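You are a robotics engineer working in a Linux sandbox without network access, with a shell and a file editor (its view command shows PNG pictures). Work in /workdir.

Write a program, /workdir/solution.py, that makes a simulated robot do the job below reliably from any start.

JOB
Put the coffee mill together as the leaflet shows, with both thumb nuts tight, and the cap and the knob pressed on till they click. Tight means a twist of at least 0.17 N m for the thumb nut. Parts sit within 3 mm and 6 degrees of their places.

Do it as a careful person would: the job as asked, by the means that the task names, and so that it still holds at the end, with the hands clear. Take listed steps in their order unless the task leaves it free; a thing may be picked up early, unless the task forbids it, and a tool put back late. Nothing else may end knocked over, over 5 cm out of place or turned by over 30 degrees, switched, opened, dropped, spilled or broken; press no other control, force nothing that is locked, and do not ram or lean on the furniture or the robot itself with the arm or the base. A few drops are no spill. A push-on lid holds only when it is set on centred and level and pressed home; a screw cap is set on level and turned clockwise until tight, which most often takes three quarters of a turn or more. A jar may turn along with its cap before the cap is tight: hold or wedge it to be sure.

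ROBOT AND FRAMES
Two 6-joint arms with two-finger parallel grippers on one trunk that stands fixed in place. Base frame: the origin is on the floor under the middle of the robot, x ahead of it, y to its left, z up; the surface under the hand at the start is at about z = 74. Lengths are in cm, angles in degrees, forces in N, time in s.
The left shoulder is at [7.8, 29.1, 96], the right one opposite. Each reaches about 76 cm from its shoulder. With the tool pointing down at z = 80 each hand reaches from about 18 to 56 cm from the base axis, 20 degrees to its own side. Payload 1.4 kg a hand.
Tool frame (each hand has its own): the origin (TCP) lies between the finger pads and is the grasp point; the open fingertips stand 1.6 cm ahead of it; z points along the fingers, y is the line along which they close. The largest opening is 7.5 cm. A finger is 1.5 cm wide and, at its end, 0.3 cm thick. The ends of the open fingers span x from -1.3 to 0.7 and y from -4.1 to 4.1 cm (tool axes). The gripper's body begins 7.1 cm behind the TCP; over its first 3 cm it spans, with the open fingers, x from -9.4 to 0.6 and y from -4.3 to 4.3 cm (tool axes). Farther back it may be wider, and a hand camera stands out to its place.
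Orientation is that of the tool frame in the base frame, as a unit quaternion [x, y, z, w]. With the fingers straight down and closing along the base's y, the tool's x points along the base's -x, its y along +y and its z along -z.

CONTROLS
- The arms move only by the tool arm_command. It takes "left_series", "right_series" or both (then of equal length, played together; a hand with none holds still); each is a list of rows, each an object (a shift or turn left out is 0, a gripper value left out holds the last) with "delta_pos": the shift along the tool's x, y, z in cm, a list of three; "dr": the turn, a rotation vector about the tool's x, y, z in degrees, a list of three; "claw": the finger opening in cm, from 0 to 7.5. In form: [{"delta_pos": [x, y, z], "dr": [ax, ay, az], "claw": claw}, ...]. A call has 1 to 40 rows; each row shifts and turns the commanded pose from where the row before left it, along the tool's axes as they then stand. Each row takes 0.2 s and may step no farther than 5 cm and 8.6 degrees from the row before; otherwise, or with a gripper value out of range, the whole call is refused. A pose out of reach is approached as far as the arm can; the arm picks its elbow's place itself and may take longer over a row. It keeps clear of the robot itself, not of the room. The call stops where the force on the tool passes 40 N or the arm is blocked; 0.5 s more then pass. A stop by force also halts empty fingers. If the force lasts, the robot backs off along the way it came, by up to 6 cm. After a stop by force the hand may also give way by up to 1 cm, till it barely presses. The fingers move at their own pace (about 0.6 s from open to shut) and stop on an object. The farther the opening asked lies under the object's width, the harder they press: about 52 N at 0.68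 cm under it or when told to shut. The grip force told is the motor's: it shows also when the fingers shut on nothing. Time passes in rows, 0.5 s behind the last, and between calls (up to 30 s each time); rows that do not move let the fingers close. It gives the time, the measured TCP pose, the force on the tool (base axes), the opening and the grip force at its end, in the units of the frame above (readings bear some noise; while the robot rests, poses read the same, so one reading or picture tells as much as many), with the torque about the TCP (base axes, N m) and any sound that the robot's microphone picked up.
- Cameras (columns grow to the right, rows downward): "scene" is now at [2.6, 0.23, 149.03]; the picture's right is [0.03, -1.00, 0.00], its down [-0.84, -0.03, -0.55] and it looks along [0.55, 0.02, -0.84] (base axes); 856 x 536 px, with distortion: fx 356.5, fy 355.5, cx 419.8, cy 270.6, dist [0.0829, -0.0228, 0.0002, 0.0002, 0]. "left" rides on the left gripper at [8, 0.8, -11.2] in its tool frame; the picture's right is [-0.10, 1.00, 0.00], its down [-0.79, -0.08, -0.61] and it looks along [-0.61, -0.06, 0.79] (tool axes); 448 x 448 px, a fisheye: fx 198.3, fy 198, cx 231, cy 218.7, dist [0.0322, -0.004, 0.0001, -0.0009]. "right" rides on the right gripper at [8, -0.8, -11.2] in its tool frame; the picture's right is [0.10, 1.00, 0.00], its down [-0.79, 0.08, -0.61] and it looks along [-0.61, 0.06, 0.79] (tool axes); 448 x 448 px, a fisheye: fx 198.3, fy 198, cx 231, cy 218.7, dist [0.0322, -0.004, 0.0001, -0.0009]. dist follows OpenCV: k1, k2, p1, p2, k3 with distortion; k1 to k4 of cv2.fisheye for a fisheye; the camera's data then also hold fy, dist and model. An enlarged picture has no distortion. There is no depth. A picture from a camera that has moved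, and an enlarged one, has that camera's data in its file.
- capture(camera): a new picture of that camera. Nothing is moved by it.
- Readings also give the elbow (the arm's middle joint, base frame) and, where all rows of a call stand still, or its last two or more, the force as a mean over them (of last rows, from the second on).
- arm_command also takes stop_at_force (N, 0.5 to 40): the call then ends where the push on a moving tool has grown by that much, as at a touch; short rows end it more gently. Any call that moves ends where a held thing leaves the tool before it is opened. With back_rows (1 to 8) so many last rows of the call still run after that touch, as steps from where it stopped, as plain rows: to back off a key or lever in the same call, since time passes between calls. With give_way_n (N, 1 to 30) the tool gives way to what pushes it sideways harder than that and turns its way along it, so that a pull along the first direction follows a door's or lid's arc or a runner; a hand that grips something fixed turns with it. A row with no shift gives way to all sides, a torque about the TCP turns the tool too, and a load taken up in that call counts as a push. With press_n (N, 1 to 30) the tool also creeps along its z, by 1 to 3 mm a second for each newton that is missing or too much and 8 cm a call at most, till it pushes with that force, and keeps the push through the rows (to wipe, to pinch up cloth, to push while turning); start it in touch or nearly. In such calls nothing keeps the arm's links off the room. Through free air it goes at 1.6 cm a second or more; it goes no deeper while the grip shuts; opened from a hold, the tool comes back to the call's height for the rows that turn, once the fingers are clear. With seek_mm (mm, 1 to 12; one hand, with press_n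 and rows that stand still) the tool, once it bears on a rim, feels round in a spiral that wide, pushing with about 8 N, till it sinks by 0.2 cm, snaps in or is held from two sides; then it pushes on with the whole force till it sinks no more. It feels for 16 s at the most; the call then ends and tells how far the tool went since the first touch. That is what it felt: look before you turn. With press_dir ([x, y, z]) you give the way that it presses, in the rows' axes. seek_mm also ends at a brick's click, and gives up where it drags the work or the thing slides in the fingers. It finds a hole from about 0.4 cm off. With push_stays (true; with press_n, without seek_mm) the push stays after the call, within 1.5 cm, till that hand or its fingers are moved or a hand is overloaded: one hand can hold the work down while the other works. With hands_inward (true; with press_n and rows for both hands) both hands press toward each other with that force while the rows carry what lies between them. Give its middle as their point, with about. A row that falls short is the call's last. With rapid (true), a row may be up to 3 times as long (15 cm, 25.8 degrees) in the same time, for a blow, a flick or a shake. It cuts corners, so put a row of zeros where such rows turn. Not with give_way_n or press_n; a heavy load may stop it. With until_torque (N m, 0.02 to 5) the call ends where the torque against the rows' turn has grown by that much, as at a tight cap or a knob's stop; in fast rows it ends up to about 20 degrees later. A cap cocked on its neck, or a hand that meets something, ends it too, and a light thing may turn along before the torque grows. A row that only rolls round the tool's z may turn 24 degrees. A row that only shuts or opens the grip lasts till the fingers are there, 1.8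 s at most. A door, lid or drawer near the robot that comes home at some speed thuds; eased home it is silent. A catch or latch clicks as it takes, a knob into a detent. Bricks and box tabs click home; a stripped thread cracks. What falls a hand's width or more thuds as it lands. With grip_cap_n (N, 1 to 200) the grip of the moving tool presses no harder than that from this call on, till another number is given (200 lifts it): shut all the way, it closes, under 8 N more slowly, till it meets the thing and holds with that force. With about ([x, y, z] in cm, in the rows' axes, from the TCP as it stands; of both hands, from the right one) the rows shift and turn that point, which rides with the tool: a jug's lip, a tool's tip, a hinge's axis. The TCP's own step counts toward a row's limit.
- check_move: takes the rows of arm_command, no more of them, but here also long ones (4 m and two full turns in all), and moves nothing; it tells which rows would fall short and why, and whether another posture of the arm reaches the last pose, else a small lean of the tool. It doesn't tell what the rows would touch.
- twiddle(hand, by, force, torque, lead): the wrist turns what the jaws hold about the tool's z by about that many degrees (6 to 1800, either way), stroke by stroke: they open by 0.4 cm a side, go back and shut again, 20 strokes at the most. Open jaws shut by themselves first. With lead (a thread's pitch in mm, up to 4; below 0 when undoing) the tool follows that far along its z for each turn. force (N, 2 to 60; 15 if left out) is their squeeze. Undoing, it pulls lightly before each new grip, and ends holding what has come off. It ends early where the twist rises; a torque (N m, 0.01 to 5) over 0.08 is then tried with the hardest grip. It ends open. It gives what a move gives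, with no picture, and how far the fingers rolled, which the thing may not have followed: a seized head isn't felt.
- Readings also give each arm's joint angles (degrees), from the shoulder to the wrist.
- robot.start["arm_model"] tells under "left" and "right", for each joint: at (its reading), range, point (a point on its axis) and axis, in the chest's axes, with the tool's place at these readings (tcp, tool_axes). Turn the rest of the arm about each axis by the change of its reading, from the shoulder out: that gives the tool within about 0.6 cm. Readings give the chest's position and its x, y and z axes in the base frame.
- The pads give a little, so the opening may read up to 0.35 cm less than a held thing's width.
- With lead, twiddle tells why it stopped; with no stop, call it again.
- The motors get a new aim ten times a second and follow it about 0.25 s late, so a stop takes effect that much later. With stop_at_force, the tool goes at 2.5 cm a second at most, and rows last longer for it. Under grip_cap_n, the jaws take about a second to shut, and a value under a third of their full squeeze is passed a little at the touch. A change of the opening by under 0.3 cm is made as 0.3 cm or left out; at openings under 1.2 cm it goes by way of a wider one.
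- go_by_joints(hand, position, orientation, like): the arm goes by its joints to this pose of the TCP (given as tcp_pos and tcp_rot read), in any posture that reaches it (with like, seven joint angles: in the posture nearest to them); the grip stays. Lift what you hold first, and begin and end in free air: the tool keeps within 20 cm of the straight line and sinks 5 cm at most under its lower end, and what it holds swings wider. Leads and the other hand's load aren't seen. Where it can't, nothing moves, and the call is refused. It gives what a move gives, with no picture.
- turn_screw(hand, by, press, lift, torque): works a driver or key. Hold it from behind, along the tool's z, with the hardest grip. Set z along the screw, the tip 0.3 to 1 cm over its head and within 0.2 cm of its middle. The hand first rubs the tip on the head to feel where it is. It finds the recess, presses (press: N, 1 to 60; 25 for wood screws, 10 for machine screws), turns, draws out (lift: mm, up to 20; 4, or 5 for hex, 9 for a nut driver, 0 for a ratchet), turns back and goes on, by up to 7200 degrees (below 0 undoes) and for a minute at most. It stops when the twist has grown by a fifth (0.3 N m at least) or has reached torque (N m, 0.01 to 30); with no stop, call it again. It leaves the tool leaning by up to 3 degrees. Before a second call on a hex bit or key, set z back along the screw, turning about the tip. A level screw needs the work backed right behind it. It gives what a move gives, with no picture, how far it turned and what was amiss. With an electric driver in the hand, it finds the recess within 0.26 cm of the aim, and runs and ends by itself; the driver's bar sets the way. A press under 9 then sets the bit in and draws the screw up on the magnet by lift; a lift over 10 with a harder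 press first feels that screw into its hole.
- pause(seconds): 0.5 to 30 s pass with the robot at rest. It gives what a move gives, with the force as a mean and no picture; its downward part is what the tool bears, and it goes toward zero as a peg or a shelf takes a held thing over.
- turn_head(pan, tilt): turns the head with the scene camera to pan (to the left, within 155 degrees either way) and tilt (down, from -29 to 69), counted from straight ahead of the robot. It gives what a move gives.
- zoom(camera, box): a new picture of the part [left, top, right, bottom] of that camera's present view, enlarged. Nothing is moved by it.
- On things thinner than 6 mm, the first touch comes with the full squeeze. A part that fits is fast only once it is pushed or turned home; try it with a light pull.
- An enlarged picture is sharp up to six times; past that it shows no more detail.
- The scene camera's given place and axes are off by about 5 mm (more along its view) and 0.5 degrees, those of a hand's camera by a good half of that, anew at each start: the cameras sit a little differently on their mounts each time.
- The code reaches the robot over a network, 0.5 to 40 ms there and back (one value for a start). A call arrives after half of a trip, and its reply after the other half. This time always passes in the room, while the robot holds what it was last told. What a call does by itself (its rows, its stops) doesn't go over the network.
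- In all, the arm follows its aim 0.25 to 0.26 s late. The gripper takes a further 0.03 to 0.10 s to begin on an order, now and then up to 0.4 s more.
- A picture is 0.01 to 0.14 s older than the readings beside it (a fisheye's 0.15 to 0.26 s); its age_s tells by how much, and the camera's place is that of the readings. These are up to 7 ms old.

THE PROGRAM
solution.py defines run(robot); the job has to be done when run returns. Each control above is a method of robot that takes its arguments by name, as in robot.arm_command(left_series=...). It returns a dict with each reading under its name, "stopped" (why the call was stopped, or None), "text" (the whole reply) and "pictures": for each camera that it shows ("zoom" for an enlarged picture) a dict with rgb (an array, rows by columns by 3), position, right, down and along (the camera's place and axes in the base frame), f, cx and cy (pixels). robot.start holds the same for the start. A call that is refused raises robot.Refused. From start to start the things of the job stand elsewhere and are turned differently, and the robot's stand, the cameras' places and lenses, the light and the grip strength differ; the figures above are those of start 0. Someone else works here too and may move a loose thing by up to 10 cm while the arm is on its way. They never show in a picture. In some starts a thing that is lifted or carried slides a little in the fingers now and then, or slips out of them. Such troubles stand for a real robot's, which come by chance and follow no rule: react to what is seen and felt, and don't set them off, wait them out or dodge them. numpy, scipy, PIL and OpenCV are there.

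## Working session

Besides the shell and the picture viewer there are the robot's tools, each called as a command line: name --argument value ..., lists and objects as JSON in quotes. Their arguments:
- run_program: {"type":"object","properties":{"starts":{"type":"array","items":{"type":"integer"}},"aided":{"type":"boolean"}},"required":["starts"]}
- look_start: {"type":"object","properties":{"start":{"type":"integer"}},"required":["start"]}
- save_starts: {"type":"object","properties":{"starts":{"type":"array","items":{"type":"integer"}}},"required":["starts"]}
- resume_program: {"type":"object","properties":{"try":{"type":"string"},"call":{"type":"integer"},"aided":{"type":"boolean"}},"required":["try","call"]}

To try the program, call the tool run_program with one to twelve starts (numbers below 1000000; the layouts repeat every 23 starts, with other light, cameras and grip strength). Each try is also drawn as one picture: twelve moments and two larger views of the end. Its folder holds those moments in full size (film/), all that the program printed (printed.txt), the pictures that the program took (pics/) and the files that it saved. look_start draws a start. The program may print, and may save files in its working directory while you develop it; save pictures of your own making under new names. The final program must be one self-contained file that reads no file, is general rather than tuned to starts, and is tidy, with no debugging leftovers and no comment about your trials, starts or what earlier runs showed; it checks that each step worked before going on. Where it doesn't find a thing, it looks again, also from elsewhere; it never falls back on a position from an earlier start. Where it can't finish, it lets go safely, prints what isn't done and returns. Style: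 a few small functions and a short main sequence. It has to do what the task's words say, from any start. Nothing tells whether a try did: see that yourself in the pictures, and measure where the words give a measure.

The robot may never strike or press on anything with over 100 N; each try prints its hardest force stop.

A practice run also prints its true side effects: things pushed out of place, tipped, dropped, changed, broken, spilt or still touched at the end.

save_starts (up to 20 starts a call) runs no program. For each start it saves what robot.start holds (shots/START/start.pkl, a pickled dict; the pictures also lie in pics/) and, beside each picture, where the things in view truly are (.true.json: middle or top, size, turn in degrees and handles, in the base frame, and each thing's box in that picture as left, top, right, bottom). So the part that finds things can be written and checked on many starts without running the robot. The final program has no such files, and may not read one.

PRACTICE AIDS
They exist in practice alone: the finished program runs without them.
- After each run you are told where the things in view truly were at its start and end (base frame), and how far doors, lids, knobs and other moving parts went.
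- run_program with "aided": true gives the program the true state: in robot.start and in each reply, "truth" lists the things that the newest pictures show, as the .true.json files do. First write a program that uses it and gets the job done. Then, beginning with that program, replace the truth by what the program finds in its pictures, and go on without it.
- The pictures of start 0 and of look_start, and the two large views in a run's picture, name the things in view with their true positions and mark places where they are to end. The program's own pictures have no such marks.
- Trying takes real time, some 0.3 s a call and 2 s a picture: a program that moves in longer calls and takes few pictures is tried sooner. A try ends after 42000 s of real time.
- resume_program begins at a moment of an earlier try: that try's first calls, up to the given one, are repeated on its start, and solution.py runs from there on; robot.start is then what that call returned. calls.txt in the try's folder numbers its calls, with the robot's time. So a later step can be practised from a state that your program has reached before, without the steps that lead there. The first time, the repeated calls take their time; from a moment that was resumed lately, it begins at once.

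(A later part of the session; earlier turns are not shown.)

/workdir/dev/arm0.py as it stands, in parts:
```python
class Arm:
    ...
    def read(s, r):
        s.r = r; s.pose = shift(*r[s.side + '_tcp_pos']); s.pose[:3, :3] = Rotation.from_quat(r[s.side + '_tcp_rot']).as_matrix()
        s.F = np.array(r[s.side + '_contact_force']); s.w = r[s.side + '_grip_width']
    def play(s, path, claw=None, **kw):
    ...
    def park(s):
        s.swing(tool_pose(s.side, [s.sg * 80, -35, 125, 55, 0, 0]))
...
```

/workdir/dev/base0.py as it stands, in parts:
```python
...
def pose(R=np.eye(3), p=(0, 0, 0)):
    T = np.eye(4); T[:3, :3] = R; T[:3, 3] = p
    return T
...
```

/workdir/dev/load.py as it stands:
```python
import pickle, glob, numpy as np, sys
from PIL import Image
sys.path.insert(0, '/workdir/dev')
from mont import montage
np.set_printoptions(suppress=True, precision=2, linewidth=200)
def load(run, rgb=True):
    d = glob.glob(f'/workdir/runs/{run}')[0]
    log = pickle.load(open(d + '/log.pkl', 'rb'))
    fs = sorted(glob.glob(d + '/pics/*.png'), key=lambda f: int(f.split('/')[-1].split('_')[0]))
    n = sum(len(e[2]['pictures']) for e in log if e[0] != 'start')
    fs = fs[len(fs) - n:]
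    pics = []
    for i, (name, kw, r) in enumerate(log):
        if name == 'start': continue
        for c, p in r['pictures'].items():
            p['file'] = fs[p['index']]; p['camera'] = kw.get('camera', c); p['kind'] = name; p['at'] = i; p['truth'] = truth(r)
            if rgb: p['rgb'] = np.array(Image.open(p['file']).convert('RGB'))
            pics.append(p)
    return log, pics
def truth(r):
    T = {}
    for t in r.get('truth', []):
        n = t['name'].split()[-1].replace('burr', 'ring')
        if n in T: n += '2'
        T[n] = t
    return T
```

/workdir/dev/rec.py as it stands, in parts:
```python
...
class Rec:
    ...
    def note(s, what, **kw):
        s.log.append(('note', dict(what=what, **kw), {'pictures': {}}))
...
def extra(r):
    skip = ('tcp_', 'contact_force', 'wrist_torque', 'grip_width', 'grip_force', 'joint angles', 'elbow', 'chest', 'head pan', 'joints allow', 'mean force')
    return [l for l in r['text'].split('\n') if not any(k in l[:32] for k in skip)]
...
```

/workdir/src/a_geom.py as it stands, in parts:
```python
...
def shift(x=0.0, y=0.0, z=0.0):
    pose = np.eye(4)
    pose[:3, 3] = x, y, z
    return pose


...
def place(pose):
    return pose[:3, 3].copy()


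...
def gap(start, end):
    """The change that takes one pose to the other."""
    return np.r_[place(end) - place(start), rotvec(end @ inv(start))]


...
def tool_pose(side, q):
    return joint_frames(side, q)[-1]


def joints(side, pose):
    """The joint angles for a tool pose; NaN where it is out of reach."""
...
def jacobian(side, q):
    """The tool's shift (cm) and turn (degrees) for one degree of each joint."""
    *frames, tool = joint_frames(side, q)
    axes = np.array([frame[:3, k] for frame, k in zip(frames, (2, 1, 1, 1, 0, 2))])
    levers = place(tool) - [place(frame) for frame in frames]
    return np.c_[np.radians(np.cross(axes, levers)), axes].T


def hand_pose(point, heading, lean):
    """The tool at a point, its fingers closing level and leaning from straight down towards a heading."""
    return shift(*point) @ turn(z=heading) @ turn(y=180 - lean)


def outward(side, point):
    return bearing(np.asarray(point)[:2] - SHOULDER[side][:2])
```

View /workdir/tmp/m.png

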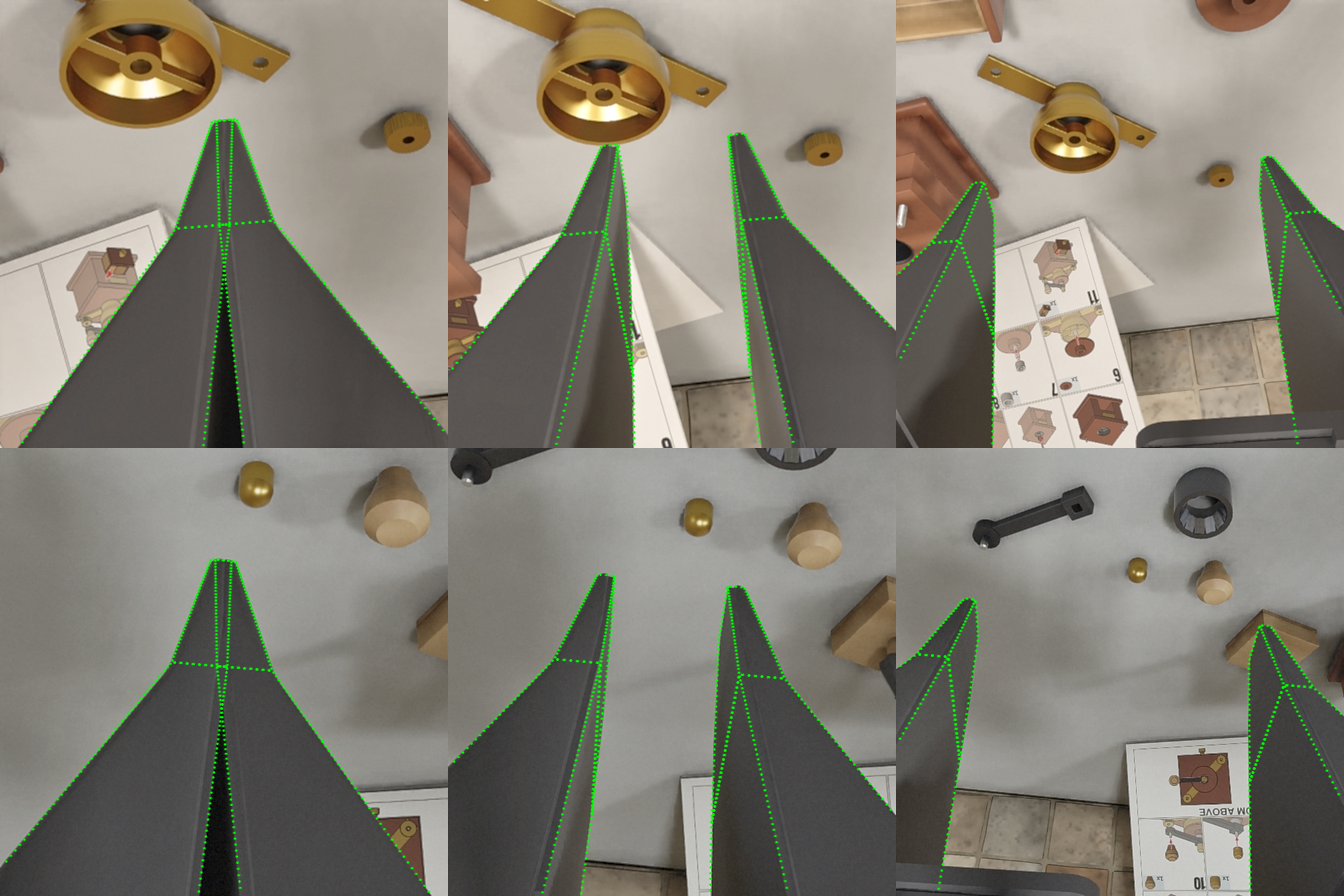

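```bash
cd /workdir
cat src/a_geom.py dev/arm0.py dev/rec.py > solution.py; cat >> solution.py <<'E'
def main(robot):
    L, R = Arm(robot, 'left'), Arm(robot, 'right')
    L.park()
    rng = np.random.default_rng(0)
    def gbj(P):
        t = R.r['t']
        r = robot.go_by_joints(hand='right', position=place(P).tolist(), orientation=Rotation.from_matrix(P[:3, :3]).as_quat().tolist())
        R.read(r); R.aim = P; print('gbj', round(r['t'] - t, 2), gap(P, R.pose), extra(r))
    def J(qs): R.play([tool_pose('right', q) for q in qs])
    for k, (p, lean) in enumerate((([40, 0, 93], 20), ([36, -15, 80], 10))):
        P = hand_pose(p, outward('right', p), lean)
        gbj(P); gbj(shift(.5, .5, .5) @ P); gbj(P)
        q0 = joints('right', P)
        for i in range(6):
            q = q0 + rng.uniform(-3, 3, 6); a = joints('right', R.aim)
            J(list(np.linspace(a, q, 6)[1:]) + [q] * 3); robot.note('plain', k=k, q=q, sg=np.sign(q - a), got=joints('right', R.pose), r=R.r)
            amp = np.array([.5, .5, .5, 1, 1, 1])
            if i % 2: J([q + amp * a for a in (1, -.85, .7, -.6, .5, -.4, .3, -.2, 0, 0, 0)])
            else: J([q + amp * a for a in np.repeat((1, -.85, .7, -.6, .5, -.4, .3, -.2, 0, 0), 2)])
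            robot.note('dither', k=k, q=q, fast=i % 2, got=joints('right', R.pose), r=R.r)
        for a in (.1, .2, .3, .4, .5, .6, .7, .8, 1, 1.2, 1.0, .8, .6, .5, .4, .3, .2, 0, -.2, -.5):
            J([q + a] * 3); robot.note('ramp', k=k, q=q + a, a=a, got=joints('right', R.pose), r=R.r)
    P = hand_pose([36, -8, 78], outward('right', [36, -8]), 15); gbj(P)
    for dz in (1, 2, 3, 4, 5, 6, 4, 2, 0):
        R.play([shift(z=-dz) @ P] * 4); robot.note('press', q=joints('right', R.aim), got=joints('right', R.pose), r=R.r)
    R.play([shift(z=-dz) @ P for dz in np.arange(.5, 7, .5)], stop_at_force=8); print(R.r['text'][-600:])
    robot.note('stopped', q=joints('right', R.aim), got=joints('right', R.pose), r=R.r)
    R.aim = R.pose.copy(); R.play([R.aim] * 4); robot.note('stopped', q=joints('right', R.aim), got=joints('right', R.pose), r=R.r)
    R.play([shift(z=4) @ R.aim] * 4); q = joints('right', R.aim)
    J([q + amp * a for a in np.repeat((1, -.85, .7, -.6, .5, -.4, .3, -.2, 0, 0), 2)]); print('after stop', gap(R.aim, R.pose))
    gbj(P); q = joints('right', R.aim)
    J([q + amp * a for a in np.repeat((1, -.85, .7, -.6, .5, -.4, .3, -.2, 0, 0), 2)]); print('after gbj', gap(R.aim, R.pose))
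E
```

```text
(no output)
```

run_program --starts '[0,23]' --aided true

```text
start 0: the program ran to its end; ended at 154 s after 87 calls; force stops 0; side effects: none; picture: runs/008_start0/film.png
truly, at the start (base frame, cm): coffee mill case middle [55.6, 2.8, 79.7], turned -83.0 degrees; burr shaft middle [58.6, -10.3, 81.7], turned -109.0 degrees; ring burr middle [43.5, -20.0, 75.4], turned -13.0 degrees; bean hopper middle [51.5, 20.0, 76.3], turned 2.0 degrees; hopper lid middle [42.6, 33.9, 74.8], turned -73.0 degrees; steel spacer middle [38.2, -31.6, 74.5], turned -56.0 degrees; mill crank middle [47.5, -32.6, 75.0], turned -61.0 degrees; grounds drawer middle [37.8, 13.1, 76.2], turned 178.0 degrees; thumb nut middle [62.9, 32.6, 74.7], turned 46.0 degrees; thumb nut middle [38.9, 24.4, 74.7], turned -173.0 degrees; shaft cap middle [51.3, -23.8, 74.9], turned -151.0 degrees; crank knob middle [50.6, -17.6, 75.7], turned -29.0 degrees; shaft holder middle [58.6, -10.3, 75.0], turned -109.0 degrees
truly, at the end (base frame, cm): coffee mill case middle [55.6, 2.8, 79.7], turned -83.0 degrees; burr shaft middle [58.6, -10.3, 81.7], turned -109.0 degrees; ring burr middle [43.5, -20.0, 75.4], turned -13.0 degrees; bean hopper middle [51.5, 20.0, 76.3], turned 2.0 degrees; hopper lid middle [42.6, 33.9, 74.8], turned -73.0 degrees; steel spacer middle [38.2, -31.6, 74.5], turned -56.0 degrees; mill crank middle [47.5, -32.6, 75.0], turned -61.0 degrees; grounds drawer middle [37.8, 13.1, 76.2], turned 178.0 degrees; thumb nut middle [62.9, 32.6, 74.7], turned 46.0 degrees; thumb nut middle [38.9, 24.4, 74.7], turned -173.0 degrees; shaft cap middle [51.3, -23.8, 74.9], turned -151.0 degrees; crank knob middle [50.6, -17.6, 75.7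], turned -29.0 degrees; shaft holder middle [58.6, -10.3, 75.0], turned -109.0 degrees
gbj 8.5 [ 0.12 -0.09  0.14 -0.34 -0.28 -0.62] ['t: 8.5']
gbj 0.7 [ 0.1  -0.07  0.16 -0.04 -0.55 -0.35] ['t: 9.2']
gbj 0.8 [-0.01 -0.16 -0.48 -0.9   0.47 -0.39] ['t: 10.0']
gbj 1.2 [ 0.15  0.04 -0.1  -0.06  0.19  0.14] ['t: 68.1']
gbj 0.7 [ 0.   -0.12 -0.11 -0.03  0.1   0.  ] ['t: 68.8']
gbj 0.8 [-0.06 -0.05 -0.22 -0.21  0.4  -0.11] ['t: 69.6']
gbj 0.9 [-0.04 -0.08  0.16 -0.13 -0.02 -0.42] ['t: 127.4']
['t: 141.2', "stopped in row 7 (right hand): the force on the tool changed by as much as was asked; the commanded pose now lies on the row's line, as far along as the tool got"]
0.308, 0.942, 0.044, 0.122]
right_contact_force: [-0.1, 0.1, 1.4]
right_wrist_torque: [0.01, 0.03, 0.03]
right_grip_width: 7.5
right_grip_force: 0.0
right_joint angles: [36.2, 34.6, 0.0, 112.7, 17.8, 89.5, 0.0]
right_elbow: [19.7, -20.01, 117.72]
right joints allow a turn about the tool's z of: [120.0, -120.0]
chest position: [0.0, -0.0, 95.99]
chest axes: [[1.0, 0.0, 0.0], [0.0, 1.0, 0.0], [0.0, 0.0, 1.0]]
head pan, tilt: [1.8, 56.8]
stopped in row 7 (right hand): the force on the tool changed by as much as was asked; the commanded pose now lies on the row's line, as far along as the tool got
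after stop [ 0.04 -0.07 -0.08 -0.42 -0.26  0.15]
gbj 0.8 [ 0.14  0.13  0.25  0.09 -0.21  0.17] ['t: 149.1']
after gbj [ 0.02 -0.01 -0.05  0.21 -0.05 -0.13]
real 87 cpu 1 pics 0

start 23: the program ran to its end; ended at 155 s after 87 calls; force stops 0; side effects: none; picture: runs/008_start23/film.png
truly, at the start (base frame, cm): coffee mill case middle [55.6, 2.8, 79.7], turned -83.0 degrees; burr shaft middle [58.6, -10.3, 81.7], turned -109.0 degrees; ring burr middle [43.5, -20.0, 75.4], turned -13.0 degrees; bean hopper middle [51.5, 20.0, 76.3], turned 2.0 degrees; hopper lid middle [42.6, 33.9, 74.8], turned -73.0 degrees; steel spacer middle [38.2, -31.6, 74.5], turned -56.0 degrees; mill crank middle [47.5, -32.6, 75.0], turned -61.0 degrees; grounds drawer middle [37.8, 13.1, 76.2], turned 178.0 degrees; thumb nut middle [62.9, 32.6, 74.7], turned 46.0 degrees; thumb nut middle [38.9, 24.4, 74.7], turned -173.0 degrees; shaft cap middle [51.3, -23.8, 74.9], turned -151.0 degrees; crank knob middle [50.6, -17.6, 75.7], turned -29.0 degrees
truly, at the end (base frame, cm): coffee mill case middle [55.6, 2.8, 79.7], turned -83.0 degrees; burr shaft middle [58.6, -10.3, 81.7], turned -109.0 degrees; ring burr middle [43.5, -20.0, 75.4], turned -13.0 degrees; bean hopper middle [51.5, 20.0, 76.3], turned 2.0 degrees; hopper lid middle [42.6, 33.9, 74.8], turned -73.0 degrees; steel spacer middle [38.2, -31.6, 74.5], turned -56.0 degrees; mill crank middle [47.5, -32.6, 75.0], turned -61.0 degrees; grounds drawer middle [37.8, 13.1, 76.2], turned 178.0 degrees; thumb nut middle [62.9, 32.6, 74.7], turned 46.0 degrees; thumb nut middle [38.9, 24.4, 74.7], turned -173.0 degrees; shaft cap middle [51.3, -23.8, 74.9], turned -151.0 degrees; crank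 knob middle [50.6, -17.6, 75.7], turned -29.0 degrees; shaft holder middle [58.6, -10.3, 75.0], turned -109.0 degrees
gbj 9.1 [-0.2   0.22  0.18  0.02 -0.08  0.44] ['t: 9.1']
gbj 0.7 [-0.06  0.11  0.12 -0.02 -0.22  0.31] ['t: 9.8']
gbj 0.8 [-0.16  0.04 -0.47 -0.75  0.75  0.25] ['t: 10.6']
gbj 1.3 [ 0.03  0.02 -0.12 -0.05  0.21  0.01] ['t: 69.0']
gbj 0.7 [-0.03 -0.16  0.    0.   -0.03  0.03] ['t: 69.7']
gbj 0.8 [-0.08  0.03 -0.09 -0.18  0.29 -0.11] ['t: 70.5']
gbj 0.8 [-0.03 -0.05  0.19 -0.08 -0.26 -0.18] ['t: 128.4']
['t: 142.4', "stopped in row 7 (right hand): the force on the tool changed by as much as was asked; the commanded pose now lies on the row's line, as far along as the tool got"]
31, 0.942, 0.046, 0.123]
right_contact_force: [-0.7, -0.1, 1.2]
right_wrist_torque: [0.09, 0.03, 0.04]
right_grip_width: 7.49
right_grip_force: 0.0
right_joint angles: [36.1, 34.5, 0.0, 113.0, 17.3, 89.3, -0.2]
right_elbow: [19.7, -20.01, 117.79]
right joints allow a turn about the tool's z of: [120.0, -120.0]
chest position: [-0.0, -0.0, 96.0]
chest axes: [[1.0, 0.0, 0.0], [0.0, 1.0, 0.0], [0.0, 0.0, 1.0]]
head pan, tilt: [1.2, 56.5]
stopped in row 7 (right hand): the force on the tool changed by as much as was asked; the commanded pose now lies on the row's line, as far along as the tool got
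after stop [ 0.18  0.01 -0.01 -0.47 -0.39 -0.08]
gbj 0.7 [ 0.06  0.    0.21  0.09 -0.21  0.17] ['t: 150.3']
after gbj [ 0.07  0.05 -0.02  0.29 -0.02  0.1 ]
real 87 cpu 1 pics 0
```

```bash
cd /workdir/dev; cat > t3.py <<'E'
from pm import *
def torque(r,side='right'):
    T=shift(*r[side+'_tcp_pos']); T[:3,:3]=Rotation.from_quat(r[side+'_tcp_rot']).as_matrix()
    J=jacobian(side,joints(side,T)); F=np.array(r.get(side+'_mean force',r[side+'_contact_force'])); M=np.array(r[side+'_wrist_torque'])
    return np.degrees(J[:3].T@F)/100+J[3:].T@M
if __name__=='__main__':
  for s in (0,23):
    log,_=load(f'008_start{s}',False); X=[];Y=[]
    for n,kw,_ in log:
        if n=='note' and 'got' in kw:
            e=kw['q']-kw['got']; w=kw['what']
            if w=='plain': print(w,kw['k'],e*kw['sg'],end=' ')
            if w=='dither': print(w,kw['fast'],e,gap(tool_pose('right',kw['q']),tool_pose('right',kw['got']))[:3])
            if w=='ramp' and s==0 and kw['k']==0: print(w,kw['a'],kw['got']-kw['q']+kw['a'],torque(kw['r']))
            if w=='press': print(w,e,torque(kw['r']),kw['r']['right_mean force'])
            if w!='stopped': X.append(e); Y.append(torque(kw['r']))
    X=np.radians(X);Y=np.array(Y); print('K',[np.polyfit(X[:,j],Y[:,j],1).round(2) for j in range(6)])
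E
python t3.py
```

```text
plain 0 [ 0.12  0.54 -0.13  0.28  0.37  0.33] dither 0 [ 0.05  0.11 -0.33  0.28 -0.06 -0.07] [ 0.02 -0.05 -0.06]
plain 0 [ 0.08  0.46 -0.23  0.2   0.    0.22] dither 1 [-0.15  0.08 -0.19  0.1  -0.17  0.09] [-0.06  0.02 -0.03]
plain 0 [ 0.03  0.33 -0.12  0.21 -0.16 -0.11] dither 0 [-0.07  0.09 -0.25  0.16 -0.09 -0.16] [-0.06  0.   -0.05]
plain 0 [0.12 0.33 0.07 0.32 0.13 0.24] dither 1 [-0.07  0.1  -0.02 -0.23  0.    0.11] [-0.11 -0.03  0.05]
plain 0 [ 0.02  0.39  0.43 -0.08  0.08 -0.1 ] dither 0 [-0.02  0.03  0.09 -0.04  0.05  0.02] [0.   0.04 0.06]
plain 0 [0.08 0.02 0.25 0.31 0.39 0.04] dither 1 [-0.03  0.07 -0.06  0.01  0.13  0.01] [-0.05  0.03  0.02]
ramp 0.1 [ 0.18  0.01 -0.05  0.25  0.2   0.08] [-0.09  0.26  0.69  0.55  0.01 -0.02]
ramp 0.2 [ 0.19 -0.04  0.36  0.1   0.1  -0.  ] [-0.15 -0.58 -1.06 -0.75  0.04 -0.01]
ramp 0.3 [ 0.2   0.4  -0.21  0.96  0.1   0.16] [-0.03  0.19  0.72  0.61  0.   -0.02]
ramp 0.4 [ 0.25  0.41 -0.19  0.92  0.12  0.2 ] [ 0.14 -0.3  -0.48 -0.29 -0.06 -0.03]
ramp 0.5 [0.45 0.38 0.48 0.63 0.39 0.14] [-0.03 -0.35 -0.52 -0.32 -0.01 -0.06]
ramp 0.6 [0.46 0.74 0.5  0.72 0.4  0.56] [ 0.01 -0.   -0.07 -0.08  0.03  0.01]
ramp 0.7 [0.63 0.75 0.58 0.96 0.58 0.64] [-0.28  0.49  1.06  0.78  0.11 -0.06]
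ramp 0.8 [0.68 0.7  0.84 0.75 0.59 0.69] [-0.22 -0.49 -0.88 -0.61  0.06 -0.03]
ramp 1 [0.78 0.74 1.05 0.97 0.55 0.69] [-0.05 -0.1  -0.1  -0.05  0.01 -0.01]
ramp 1.2 [1.2  1.16 1.03 1.48 1.11 1.33] [-0.15  0.29  0.56  0.38  0.07 -0.03]
ramp 1.0 [1.11 1.02 1.21 0.96 1.16 1.34] [-0.17  0.32  0.26  0.09  0.06 -0.01]
ramp 0.8 [1.   0.93 0.84 1.15 1.1  1.19] [ 0.08  0.15  0.12  0.04 -0.02  0.02]
ramp 0.6 [0.79 0.89 0.82 0.92 0.86 0.75] [ 0.07  0.12 -0.37 -0.45  0.    0.02]
ramp 0.5 [0.71 0.93 0.24 1.03 0.74 0.64] [ 0.18  0.16  0.21  0.12 -0.08  0.05]
ramp 0.4 [0.7  0.98 0.07 1.05 0.78 0.63] [ 0.12  0.38  0.33  0.11 -0.02  0.02]
ramp 0.3 [0.53 0.72 0.31 0.62 0.55 0.6 ] [ 0.1   0.44  0.33  0.08 -0.04  0.01]
ramp 0.2 [ 0.33  0.88 -0.37  1.03  0.54  0.52] [ 0.12  0.82  1.26  0.8  -0.07  0.01]
ramp 0 [ 0.08  0.61 -0.16  0.52  0.29  0.26] [ 0.17  0.64  0.79  0.44 -0.03 -0.02]
ramp -0.2 [ 0.03  0.32 -0.18  0.1   0.25 -0.09] [ 0.03  0.25  0.11 -0.03  0.02 -0.01]
ramp -0.5 [-0.33 -0.13 -0.5  -0.2  -0.06 -0.22] [ 0.15  0.58  0.53  0.22 -0.03  0.02]
plain 1 [0.06 0.19 0.15 0.24 0.   0.13] dither 0 [-0.1   0.02 -0.11  0.15 -0.22 -0.04] [-0.01 -0.01 -0.03]
plain 1 [0.15 0.61 0.01 0.15 0.38 0.09] dither 1 [ 0.03 -0.05 -0.09  0.16  0.08 -0.04] [-0.01  0.   -0.06]
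plain 1 [ 0.06  0.4   0.1   0.18  0.37 -0.15] dither 0 [-0.08 -0.18  0.09 -0.04 -0.15 -0.1 ] [-0.01  0.01 -0.07]
plain 1 [0.1  0.52 0.13 0.23 0.39 0.04] dither 1 [-0.06 -0.1   0.03  0.06 -0.13  0.02] [ 0.02  0.   -0.04]
plain 1 [-0.04  0.21  0.09  0.24  0.14  0.2 ] dither 0 [ 0.14 -0.24  0.1   0.1   0.03  0.27] [ 0.09 -0.06 -0.1 ]
plain 1 [-0.03  0.25  0.42  0.41  0.42  0.22] dither 1 [ 0.   -0.21  0.47 -0.36 -0.11  0.01] [0.12 0.02 0.04]
press [-0.14  0.24  0.24 -0.26 -0.1  -0.42] [-0.02 -0.14  0.06  0.12  0.04 -0.04] [-0.3, -0.4, 0.71]
press [-0.13  0.36  0.16 -0.3  -0.1  -0.42] [ 0.01 -0.5  -0.23  0.01  0.02 -0.03] [-0.15, -0.14, 1.5]
press [-0.13  1.43  0.35 -1.44 -0.13 -0.4 ] [-0.21 -2.64 -1.17  0.11 -0.13 -0.01] [-0.53, -1.24, 8.12]
press [-0.13  2.85  0.66 -3.28 -0.08 -0.27] [-0.16 -3.61 -0.94  0.71 -0.23 -0.02] [-2.55, -2.66, 12.52]
press [-0.06  4.37  0.74 -4.76  0.26 -0.25] [-0.44 -5.37 -1.35  1.08 -0.35 -0.01] [-3.54, -4.43, 18.69]
press [ 0.49  5.57  1.19 -6.77  1.62  0.35] [-0.78 -6.89 -1.29  1.76 -0.46 -0.11] [-5.1, -7.11, 24.92]
press [ 0.48  2.53  0.92 -3.34  1.58  0.33] [-0.6  -3.71 -1.6   0.29 -0.22 -0.03] [-0.09, -2.35, 11.82]
press [ 0.5  -0.32  0.41  0.02  1.58  0.35] [-0.27  0.   -0.57 -0.38  0.   -0.04] [2.12, 0.53, -0.87]
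press [ 0.24 -0.43 -0.35  0.23  1.02  0.29] [-0.19  0.44  0.15 -0.09 -0.01 -0.02] [0.6, -0.27, -1.54]
K [array([-28.54,  -0.01]), array([-69.43,  -0.04]), array([-44.97,   0.09]), array([-13.85,  -0.01]), array([-4.24, -0.02]), array([-3.08, -0.01])]
plain 0 [0.16 0.52 0.15 0.35 0.5  0.3 ] dither 0 [ 0.05 -0.08  0.04 -0.04  0.19  0.13] [-0.01  0.   -0.05]
plain 0 [ 0.09  0.32 -0.15  0.2   0.13  0.36] dither 1 [-0.08 -0.09  0.23 -0.12 -0.08 -0.11] [0.01 0.07 0.04]
plain 0 [ 0.16  0.61  0.25  0.46  0.08 -0.03] dither 0 [-0.12 -0.07 -0.05  0.   -0.04 -0.12] [-0.08  0.05 -0.08]
plain 0 [0.02 0.35 0.12 0.04 0.08 0.22] dither 1 [-0.01 -0.03 -0.08 -0.02 -0.02 -0.05] [-0.04 -0.02 -0.07]
plain 0 [-0.01 -0.07 -0.54  0.39 -0.04 -0.22] dither 0 [-0.05  0.01 -0.07 -0.01 -0.01  0.1 ] [-0.05 -0.   -0.03]
plain 0 [-0.02  0.2   0.1   0.24  0.33  0.15] dither 1 [ 0.03 -0.11 -0.11 -0.01  0.11 -0.03] [-0.04 -0.03 -0.14]
plain 1 [-0.13  0.43 -0.13 -0.08  0.18  0.17] dither 0 [-0.04 -0.2  -0.19  0.33 -0.19 -0.09] [-0.04 -0.05 -0.17]
plain 1 [0.27 0.33 0.13 0.16 0.14 0.44] dither 1 [ 0.06 -0.08  0.02  0.29  0.04  0.1 ] [ 0.12  0.02 -0.04]
plain 1 [-0.02  0.5  -0.01  0.04  0.45  0.03] dither 0 [ 0.07 -0.28  0.13 -0.16  0.15  0.15] [-0.05 -0.03 -0.11]
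plain 1 [0.01 0.18 0.7  0.45 0.53 0.23] dither 1 [-0.05 -0.07  0.08 -0.11  0.01  0.13] [-0.02  0.01 -0.01]
plain 1 [0.14 0.28 0.14 0.23 0.28 0.24] dither 0 [ 0.1  -0.11  0.46 -0.25  0.09  0.12] [0.18 0.04 0.11]
plain 1 [0.07 0.38 0.04 0.09 0.28 0.26] dither 1 [ 0.01 -0.02  0.1  -0.02  0.1   0.11] [0.05 0.04 0.02]
press [-0.14  0.49  0.04 -0.22 -0.23 -0.26] [ 0.07 -0.35 -0.06  0.1  -0.02  0.01] [-0.5, -0.13, 1.26]
press [-0.08  0.61 -0.15 -0.13 -0.09 -0.11] [ 0.03 -0.49 -0.3  -0.03 -0.01  0.01] [-0.02, 0.13, 1.39]
press [-0.11  1.5   0.23 -1.38 -0.1  -0.14] [-0.17 -2.36 -0.69  0.38 -0.11 -0.  ] [-1.44, -1.72, 7.96]
press [-0.16  2.99  0.36 -3.02 -0.11 -0.18] [-0.22 -3.73 -1.01  0.72 -0.26  0.01] [-2.43, -2.73, 12.96]
press [ 0.01  4.33  0.75 -4.82  0.48  0.27] [-0.44 -5.23 -0.9   1.35 -0.33 -0.06] [-4.51, -5.3, 18.93]
press [ 0.28  5.82  0.83 -6.47  1.06  0.46] [-0.65 -7.04 -1.48  1.63 -0.45 -0.1 ] [-5.13, -6.69, 25.09]
press [ 0.32  2.83  0.46 -2.97  1.14  0.49] [-0.54 -3.08 -0.78  0.63 -0.2  -0.03] [-1.51, -3.2, 10.78]
press [ 0.16 -0.14  0.19 -0.09  0.72  0.24] [-0.06  0.04 -0.29 -0.22 -0.02 -0.02] [0.99, 0.45, -0.66]
press [ 0.07 -0.4   0.11 -0.1   0.69  0.16] [-0.24  0.42  0.2  -0.04  0.07 -0.01] [0.48, -0.4, -1.37]
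K [array([-32.4 ,  -0.04]), array([-66.44,   0.  ]), array([-21.83,  -0.03]), array([-15.77,  -0.03]), array([-4.08, -0.01]), array([-3.69, -0.01])]
```

```bash
cd /workdir/dev; cat > t4.py <<'E'
from t3 import *
log,_=load(f'008_start0',False)
for n,kw,_ in log:
    if n=='note' and kw.get('what')=='ramp' and kw['k']==0:
        r=kw['r']; print(kw['a'],r['right_tcp_pos'],r['right_tcp_rot'],r['right_joint angles'],r['right_elbow'],kw['got'])
print(kw.keys(), r.keys())
log,pics=load('006_start0',False); print({k:v for k,v in pics[10].items() if k!='truth'})
print(log[0][2]['arm_model'])
E
python t4.py
```

```text
0.1 [39.67, 0.86, 94.54] [-0.366, 0.912, 0.063, 0.174] [42.7, 31.5, 0.0, 72.2, 55.0, 90.3, -1.1] [17.59, -19.31, 118.49] [42.74 31.53 72.21 54.92  0.35 -1.06]
0.2 [39.57, 0.81, 94.37] [-0.367, 0.912, 0.063, 0.172] [42.8, 31.5, 0.0, 72.5, 54.8, 90.3, -1.1] [17.59, -19.31, 118.49] [42.75 31.49 72.62 54.77  0.26 -1.14]
0.3 [39.46, 0.73, 94.27] [-0.366, 0.913, 0.061, 0.166] [42.8, 31.9, 0.0, 72.1, 55.6, 90.3, -1.0] [17.71, -19.2, 118.4] [42.75 31.92 72.06 55.63  0.25 -0.98]
0.4 [39.44, 0.76, 94.25] [-0.366, 0.913, 0.061, 0.166] [42.8, 31.9, 0.0, 72.1, 55.6, 90.3, -0.9] [17.71, -19.2, 118.4] [42.8  31.94 72.08 55.6   0.27 -0.94]
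0.5 [39.27, 0.71, 93.95] [-0.368, 0.913, 0.058, 0.164] [43.0, 31.9, 0.0, 72.8, 55.3, 90.5, -0.9] [17.72, -19.1, 118.38] [43.   31.91 72.75 55.3   0.54 -1.  ]
0.6 [39.2, 0.69, 93.66] [-0.365, 0.915, 0.057, 0.16] [43.0, 32.3, 0.0, 72.7, 55.6, 90.5, -0.6] [17.79, -19.02, 118.31] [43.01 32.27 72.77 55.4   0.55 -0.58]
0.7 [39.04, 0.67, 93.6] [-0.366, 0.916, 0.055, 0.158] [43.2, 32.3, 0.0, 72.8, 55.7, 90.7, -0.5] [17.71, -19.0, 118.31] [43.19 32.28 72.84 55.64  0.73 -0.5 ]
0.8 [39.0, 0.68, 93.52] [-0.366, 0.916, 0.055, 0.158] [43.2, 32.3, 0.0, 73.0, 55.5, 90.7, -0.5] [17.71, -19.0, 118.31] [43.23 32.23 73.1  55.43  0.74 -0.45]
1 [38.8, 0.62, 93.37] [-0.367, 0.916, 0.054, 0.154] [43.4, 32.3, 0.0, 73.2, 55.8, 90.8, -0.4] [17.69, -18.91, 118.3] [43.34 32.27 73.32 55.64  0.7  -0.45]
1.2 [38.49, 0.62, 93.04] [-0.365, 0.918, 0.048, 0.148] [43.7, 32.7, 0.0, 73.2, 56.2, 91.2, 0.2] [17.69, -18.81, 118.22] [43.75 32.69 73.29 56.16  1.26  0.19]
1.0 [38.65, 0.66, 93.08] [-0.364, 0.918, 0.049, 0.152] [43.7, 32.6, 0.0, 73.4, 55.7, 91.2, 0.2] [17.69, -18.81, 118.22] [43.67 32.55 73.48 55.64  1.31  0.2 ]
0.8 [38.77, 0.66, 93.32] [-0.364, 0.917, 0.05, 0.154] [43.5, 32.5, 0.0, 73.0, 55.9, 91.2, 0.1] [17.7, -18.9, 118.3] [43.55 32.46 73.11 55.83  1.25  0.05]
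0.6 [38.94, 0.64, 93.38] [-0.366, 0.916, 0.052, 0.156] [43.3, 32.4, 0.0, 73.0, 55.6, 90.9, -0.5] [17.79, -18.9, 118.31] [43.34 32.42 73.09 55.59  1.01 -0.39]
0.5 [39.11, 0.75, 93.63] [-0.366, 0.915, 0.054, 0.159] [43.3, 32.5, 0.0, 72.5, 55.7, 90.9, -0.5] [17.79, -18.9, 118.31] [43.26 32.46 72.51 55.71  0.89 -0.49]
0.4 [39.17, 0.78, 93.68] [-0.366, 0.915, 0.054, 0.16] [43.2, 32.5, 0.0, 72.4, 55.7, 90.9, -0.5] [17.79, -18.9, 118.31] [43.25 32.51 72.34 55.73  0.93 -0.51]
0.3 [39.28, 0.79, 93.78] [-0.365, 0.915, 0.057, 0.163] [43.1, 32.3, 0.0, 72.4, 55.4, 90.7, -0.5] [17.79, -19.0, 118.3] [43.08 32.25 72.58 55.3   0.7  -0.53]
0.2 [39.47, 0.75, 93.98] [-0.364, 0.915, 0.057, 0.164] [42.9, 32.3, 0.0, 72.0, 55.6, 90.6, -0.7] [17.79, -19.0, 118.3] [42.89 32.41 71.9  55.71  0.69 -0.62]
0 [39.67, 0.73, 94.11] [-0.364, 0.914, 0.06, 0.168] [42.6, 32.2, 0.0, 71.9, 55.4, 90.4, -0.8] [17.81, -19.11, 118.31] [42.63 32.14 72.11 55.2   0.44 -0.88]
-0.2 [39.85, 0.82, 94.38] [-0.366, 0.912, 0.062, 0.174] [42.6, 31.9, 0.0, 71.9, 54.9, 90.4, -1.2] [17.7, -19.2, 118.39] [42.58 31.85 72.09 54.78  0.4  -1.23]
-0.5 [40.19, 0.85, 94.92] [-0.364, 0.911, 0.067, 0.182] [42.3, 31.3, 0.0, 71.9, 54.4, 90.2, -1.3] [17.61, -19.4, 118.59] [42.22 31.39 71.77 54.47  0.09 -1.36]
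dict_keys(['what', 'side', 'aim']) dict_keys(['stopped', 'text', 't', 'left_tcp_pos', 'left_tcp_rot', 'left_contact_force', 'left_mean force', 'left_wrist_torque', 'left_grip_width', 'left_grip_force', 'left_joint angles', 'left_elbow', 'right_tcp_pos', 'right_tcp_rot', 'right_contact_force', 'right_mean force', 'right_wrist_torque', 'right_grip_width', 'right_grip_force', 'right_joint angles', 'right_elbow', "right joints allow a turn about the tool's z of", 'chest position', 'chest axes', 'head pan, tilt', 'truth', 'pictures'])
{'position': array([ 30.57,  20.9 , 100.47]), 'right': array([0.79, 0.61, 0.06]), 'down': array([ 0.11, -0.24,  0.96]), 'along': array([ 0.6 , -0.76, -0.26]), 'f': 615.2, 'cx': 55.8, 'cy': 499.6, 'age_s': 0.172, 'index': 10, 'file': '/workdir/runs/006_start0/pics/031_zoom.png', 'camera': 'left', 'kind': 'zoom', 'at': 46}
{'left': {'at': [27.21, 9.15, 0.0, 89.79, 80.74, 90.44, 27.16], 'range': [[-148.0, 173.0], [-88.0, 118.0], [0.0, 0.0], [2.0, 175.0], [-88.0, 88.0], [2.0, 178.0], [-118.0, 118.0]], 'point': [[6.0, 30.0, -4.09], [7.78, 29.08, 0.0], [7.78, 29.08, 0.0], [11.51, 27.16, 26.06], [33.87, 15.67, 28.18], [37.42, 13.85, 20.8], [33.93, 15.67, 17.25]], 'axis': [[0.0, 0.0, -1.0], [0.4572, 0.8894, 0.0], [0.0, 0.0, 0.0], [0.4572, 0.8894, 0.0], [0.4572, 0.8894, 0.0], [0.8894, -0.4572, 0.0054], [-0.0084, -0.0044, 1.0]], 'slides': [False, False, False, False, False, False, False], 'tcp': [29.64, 15.73, 4.11], 'tool_axes': [[-1.0, 0.0009, -0.0084], [0.0008, 1.0, 0.0044], [0.0084, 0.0044, -1.0]]}, 'right': {'at': [31.58, 16.82, 0.0, 80.27, 82.44, 90.38, 31.54], 'range': [[-148.0, 173.0], [-88.0, 118.0], [0.0, 0.0], [2.0, 175.0], [-88.0, 88.0], [2.0, 178.0], [-118.0, 118.0]], 'point': [[6.0, -30.0, -4.09], [7.7, -28.95, 0.0], [7.7, -28.95, 0.0], [14.21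, -24.95, 25.27], [35.55, -11.83, 28.2], [38.97, -9.73, 20.84], [35.64, -11.81, 17.27]], 'axis': [[0.0, 0.0, 1.0], [-0.5236, 0.8519, 0.0], [0.0, 0.0, 0.0], [-0.5236, 0.8519, 0.0], [-0.5236, 0.8519, 0.0], [-0.8519, -0.5236, -0.0083], [0.0105, -0.0013, -0.9999]], 'slides': [False, False, False, False, False, False, False], 'tcp': [31.38, -11.83, 4.13], 'tool_axes': [[-0.9999, -0.0007, -0.0105], [-0.0007, 1.0, -0.0013], [0.0105, -0.0013, -0.9999]]}}
```

```bash
cd /workdir
cat src/a_geom.py dev/arm0.py dev/rec.py > solution.py; cat >> solution.py <<'E'
def main(robot):
    L, R = Arm(robot, 'left'), Arm(robot, 'right')
    L.park()
    def gbj(P):
        r = robot.go_by_joints(hand='right', position=place(P).tolist(), orientation=Rotation.from_matrix(P[:3, :3]).as_quat().tolist())
        R.read(r); R.aim = P
    def note(w): robot.note(w, aim=R.aim, pose=R.pose, r=R.r)
    p = [40, 0, 93]; P = hand_pose(p, outward('right', p), 20)
    gbj(shift(z=3) @ P); R.play([shift(z=z) @ P for z in (2, 1, 0)]); note('a')
    for i in range(3): R.play([P] * 2); note('zero')
    for i in range(3): R.read(robot.pause(seconds=2)); note('pause')
    for i in range(8): R.play([shift(z=.001 * (i + 1)) @ P] * 2); note('tiny')
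    for i in range(5): gbj(P); note('gbj')
    for i in range(14): R.play([shift(x=.04 * (i + 1)) @ P] * 2); note('x')
    for i in range(14): R.play([shift(z=-.1 * (i + k / 5)) @ P for k in range(1, 6)]); note('z')
E
```

```text
(no output)
```

run_program --starts '[0]' --aided true

```text
start 0: the program ran to its end; ended at 65 s after 50 calls; force stops 0; side effects: none; picture: runs/009_start0/film.png
truly, at the start (base frame, cm): coffee mill case middle [55.6, 2.8, 79.7], turned -83.0 degrees; burr shaft middle [58.6, -10.3, 81.7], turned -109.0 degrees; ring burr middle [43.5, -20.0, 75.4], turned -13.0 degrees; bean hopper middle [51.5, 20.0, 76.3], turned 2.0 degrees; hopper lid middle [42.6, 33.9, 74.8], turned -73.0 degrees; steel spacer middle [38.2, -31.6, 74.5], turned -56.0 degrees; mill crank middle [47.5, -32.6, 75.0], turned -61.0 degrees; grounds drawer middle [37.8, 13.1, 76.2], turned 178.0 degrees; thumb nut middle [62.9, 32.6, 74.7], turned 46.0 degrees; thumb nut middle [38.9, 24.4, 74.7], turned -173.0 degrees; shaft cap middle [51.3, -23.8, 74.9], turned -151.0 degrees; crank knob middle [50.6, -17.6, 75.7], turned -29.0 degrees; shaft holder middle [58.6, -10.3, 75.0], turned -109.0 degrees
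truly, at the end (base frame, cm): coffee mill case middle [55.6, 2.8, 79.7], turned -83.0 degrees; burr shaft middle [58.6, -10.3, 81.7], turned -109.0 degrees; ring burr middle [43.5, -20.0, 75.4], turned -13.0 degrees; bean hopper middle [51.5, 20.0, 76.3], turned 2.0 degrees; hopper lid middle [42.6, 33.9, 74.8], turned -73.0 degrees; steel spacer middle [38.2, -31.6, 74.5], turned -56.0 degrees; mill crank middle [47.5, -32.6, 75.0], turned -61.0 degrees; grounds drawer middle [37.8, 13.1, 76.2], turned 178.0 degrees; thumb nut middle [62.9, 32.6, 74.7], turned 46.0 degrees; thumb nut middle [38.9, 24.4, 74.7], turned -173.0 degrees; shaft cap middle [51.3, -23.8, 74.9], turned -151.0 degrees; crank knob middle [50.6, -17.6, 75.7], turned -29.0 degrees; shaft holder middle [58.6, -10.3, 75.0], turned -109.0 degrees; leaflet middle [83.6, 1.1, 87.3], turned -71.0 degrees
real 32 cpu 1 pics 0
```

```bash
cd /workdir/dev; cat > t4.py <<'E'
from t3 import *
log,_=load(f'009_start0',False)
P=hand_pose([40,0,93],outward('right',[40,0]),20)
for n,kw,_ in log:
    if n=='note' and 'r' in kw:
        r=kw['r']; print(kw['what'],gap(P,kw['pose']),joints('right',kw['aim'])-joints('right',kw['pose']),r.get('right_mean force',r['right_contact_force']))
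E
python t4.py
```

```text
a [ 0.13 -0.05  0.21 -0.04 -0.33 -0.07] [ 0.06  0.09  0.3  -0.17 -0.23  0.08] [4.3, 4.4, 1.6]
zero [ 0.03 -0.07  0.07 -0.12 -0.12 -0.06] [ 0.03  0.08  0.04 -0.11 -0.17  0.03] [1.2, 1.12, 1.03]
zero [ 0.03 -0.07  0.07 -0.12 -0.12 -0.06] [ 0.03  0.08  0.04 -0.11 -0.17  0.03] [0.59, 0.66, 0.6]
zero [ 0.02 -0.07  0.07 -0.12 -0.12 -0.06] [ 0.02  0.1   0.01 -0.09 -0.17  0.02] [0.74, 0.35, 0.55]
pause [ 0.02 -0.07  0.06 -0.16 -0.01 -0.05] [ 0.03 -0.01  0.17 -0.26 -0.13  0.03] [0.54, 0.63, 0.63]
pause [ 0.02 -0.08  0.06 -0.16 -0.01 -0.05] [ 0.04  0.    0.15 -0.25 -0.12  0.04] [0.5, 0.6, 0.46]
pause [ 0.02 -0.08  0.05 -0.16 -0.01 -0.05] [ 0.04  0.    0.13 -0.23 -0.12  0.04] [0.51, 0.51, 0.48]
tiny [ 0.02 -0.08  0.05 -0.16 -0.01 -0.05] [ 0.04  0.    0.13 -0.22 -0.12  0.04] [0.34, 0.56, 0.28]
tiny [ 0.01 -0.08  0.05 -0.16 -0.01 -0.05] [ 0.04  0.02  0.1  -0.21 -0.12  0.03] [0.38, 0.61, 0.38]
tiny [ 0.01 -0.08  0.04 -0.16 -0.01 -0.05] [ 0.04  0.02  0.07 -0.19 -0.12  0.03] [0.39, 0.8, 0.52]
tiny [ 0.01 -0.08  0.04 -0.16 -0.01 -0.05] [ 0.04  0.02  0.07 -0.18 -0.12  0.03] [0.39, 0.32, 0.46]
tiny [ 0.01 -0.08  0.04 -0.16 -0.01 -0.05] [ 0.04  0.02  0.07 -0.18 -0.12  0.03] [0.22, 0.37, 0.24]
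tiny [ 0.01 -0.08  0.04 -0.16 -0.01 -0.05] [ 0.04  0.02  0.07 -0.18 -0.12  0.03] [0.24, 0.32, 0.52]
tiny [ 0.01 -0.09  0.04 -0.16 -0.01 -0.05] [ 0.05  0.03  0.04 -0.17 -0.12  0.04] [0.53, 0.27, 0.26]
tiny [ 0.01 -0.09  0.04 -0.16 -0.01 -0.05] [ 0.05  0.03  0.04 -0.17 -0.12  0.04] [0.29, 0.46, 0.55]
gbj [ 0.01 -0.09  0.03 -0.16 -0.01 -0.05] [ 0.05  0.03  0.03 -0.16 -0.12  0.04] [0.7, 0.2, -0.1]
gbj [ 0.01 -0.09  0.03 -0.16 -0.01 -0.05] [ 0.05  0.03  0.03 -0.16 -0.12  0.04] [-0.2, 0.4, 1.6]
gbj [ 0.01 -0.09  0.03 -0.16 -0.01 -0.05] [ 0.05  0.03  0.03 -0.16 -0.12  0.04] [0.7, 0.2, -0.6]
gbj [ 0.01 -0.09  0.03 -0.16 -0.01 -0.05] [ 0.05  0.03  0.03 -0.16 -0.12  0.04] [0.1, 1.0, -0.1]
gbj [ 0.01 -0.09  0.03 -0.16 -0.01 -0.05] [ 0.05  0.03  0.03 -0.16 -0.12  0.04] [0.1, 0.7, 0.2]
x [ 0.01 -0.09  0.03 -0.16 -0.01 -0.05] [ 0.01  0.11 -0.08 -0.12 -0.13  0.01] [-0.1, 0.5, 0.1]
x [ 0.01 -0.09  0.03 -0.16 -0.01 -0.05] [-0.02  0.18 -0.2  -0.08 -0.14 -0.02] [0.2, 1.0, 0.2]
x [ 0.02 -0.11  0.02 -0.16 -0.01 -0.05] [-0.03  0.27 -0.36 -0.01 -0.15 -0.03] [-1.1, -0.4, 0.2]
x [ 0.13 -0.11  0.09 -0.14 -0.13  0.05] [ 0.01  0.25 -0.19 -0.06 -0.15  0.12] [-1.5, -1.2, -0.4]
x [ 0.13 -0.11  0.09 -0.14 -0.13  0.05] [-0.02  0.33 -0.3  -0.02 -0.17  0.09] [-1.8, -1.0, 0.1]
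x [ 0.14 -0.1   0.09 -0.1  -0.23  0.04] [-0.07  0.48 -0.56  0.19 -0.22  0.05] [-0.6, -1.5, -0.4]
x [ 0.14 -0.1   0.09 -0.1  -0.23  0.04] [-0.11  0.55 -0.67  0.23 -0.23  0.02] [-2.5, -1.4, -0.7]
x [ 0.27 -0.04  0.09 -0.06 -0.34  0.04] [-0.11  0.39 -0.45  0.27 -0.27  0.03] [-1.1, -1.1, -1.6]
x [ 0.27 -0.04  0.09 -0.06 -0.34  0.04] [-0.14  0.47 -0.57  0.31 -0.28 -0.01] [-1.7, -1.9, -2.0]
x [ 0.27 -0.04  0.09 -0.06 -0.34  0.04] [-0.17  0.55 -0.69  0.35 -0.3  -0.04] [-1.9, -1.6, -0.7]
x [ 0.39 -0.06  0.14  0.07 -0.29 -0.05] [-0.04  0.48 -0.48  0.26 -0.16 -0.04] [-1.4, -1.5, 0.2]
x [ 0.49 -0.06  0.18  0.   -0.43 -0.08] [-0.05  0.44 -0.34  0.22 -0.31 -0.02] [-2.5, -0.6, 0.1]
x [ 0.49 -0.06  0.18  0.   -0.43 -0.08] [-0.08  0.52 -0.46  0.27 -0.32 -0.05] [-2.0, -1.3, -1.7]
x [ 0.62 -0.09  0.14  0.   -0.43 -0.08] [ 0.03  0.39 -0.36  0.29 -0.28  0.05] [-1.3, -1.1, -0.5]
z [ 0.15 -0.17 -0.34 -0.42  0.25  0.17] [ 0.24 -0.52  0.34 -0.29 -0.01  0.44] [1.8, 0.6, 0.4]
z [ 0.07 -0.24 -0.47 -0.41  0.28  0.02] [ 0.25 -0.27 -0.12 -0.09 -0.03  0.29] [1.6, 1.7, -0.4]
z [ 0.07 -0.22 -0.47 -0.38  0.14  0.16] [ 0.21 -0.17 -0.07 -0.13 -0.06  0.41] [0.2, 0.9, -0.1]
z [ 0.12 -0.19 -0.51 -0.32  0.05  0.05] [ 0.21 -0.19  0.08 -0.14 -0.11  0.31] [1.1, 0.7, -0.5]
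z [ 0.08 -0.26 -0.73 -0.37  0.17  0.01] [ 0.26 -0.15 -0.23  0.01 -0.06  0.31] [1.9, 1.5, 0.4]
z [ 0.04 -0.22 -0.84 -0.38  0.14  0.16] [ 0.18 -0.13 -0.29  0.06 -0.06  0.38] [1.1, 0.6, 0.5]
z [ 0.02 -0.25 -0.99 -0.38  0.14  0.16] [ 0.19 -0.06 -0.51  0.21 -0.06  0.4 ] [0.8, 0.8, 0.8]
z [ 0.07 -0.22 -0.99 -0.32  0.05  0.05] [ 0.2  -0.06 -0.29  0.11 -0.12  0.3 ] [0.8, 0.9, 0.4]
z [ 0.02 -0.27 -1.21 -0.37  0.17  0.01] [ 0.22 -0.05 -0.58  0.25 -0.08  0.27] [1.1, 0.9, 0.3]
z [ 0.01 -0.29 -1.34 -0.37  0.17  0.01] [ 0.23 -0.01 -0.71  0.34 -0.07  0.28] [0.9, 0.9, 0.7]
z [ 0.08 -0.25 -1.34 -0.32  0.05  0.05] [ 0.23 -0.05 -0.43  0.23 -0.11  0.33] [5.3, 4.4, 1.3]
z [ 0.11 -0.35 -1.54 -0.39  0.28 -0.09] [ 0.39 -0.2  -0.39  0.12  0.    0.33] [-4.2, -3.6, -1.4]
z [ 0.02 -0.27 -1.59 -0.32  0.05  0.05] [ 0.2   0.07 -0.74  0.42 -0.12  0.3 ] [1.4, 1.7, 0.9]
z [-0.02 -0.31 -1.76 -0.52  0.24  0.  ] [ 0.2  -0.08 -0.61  0.18 -0.15  0.26] [0.7, -0.8, -0.4]
```

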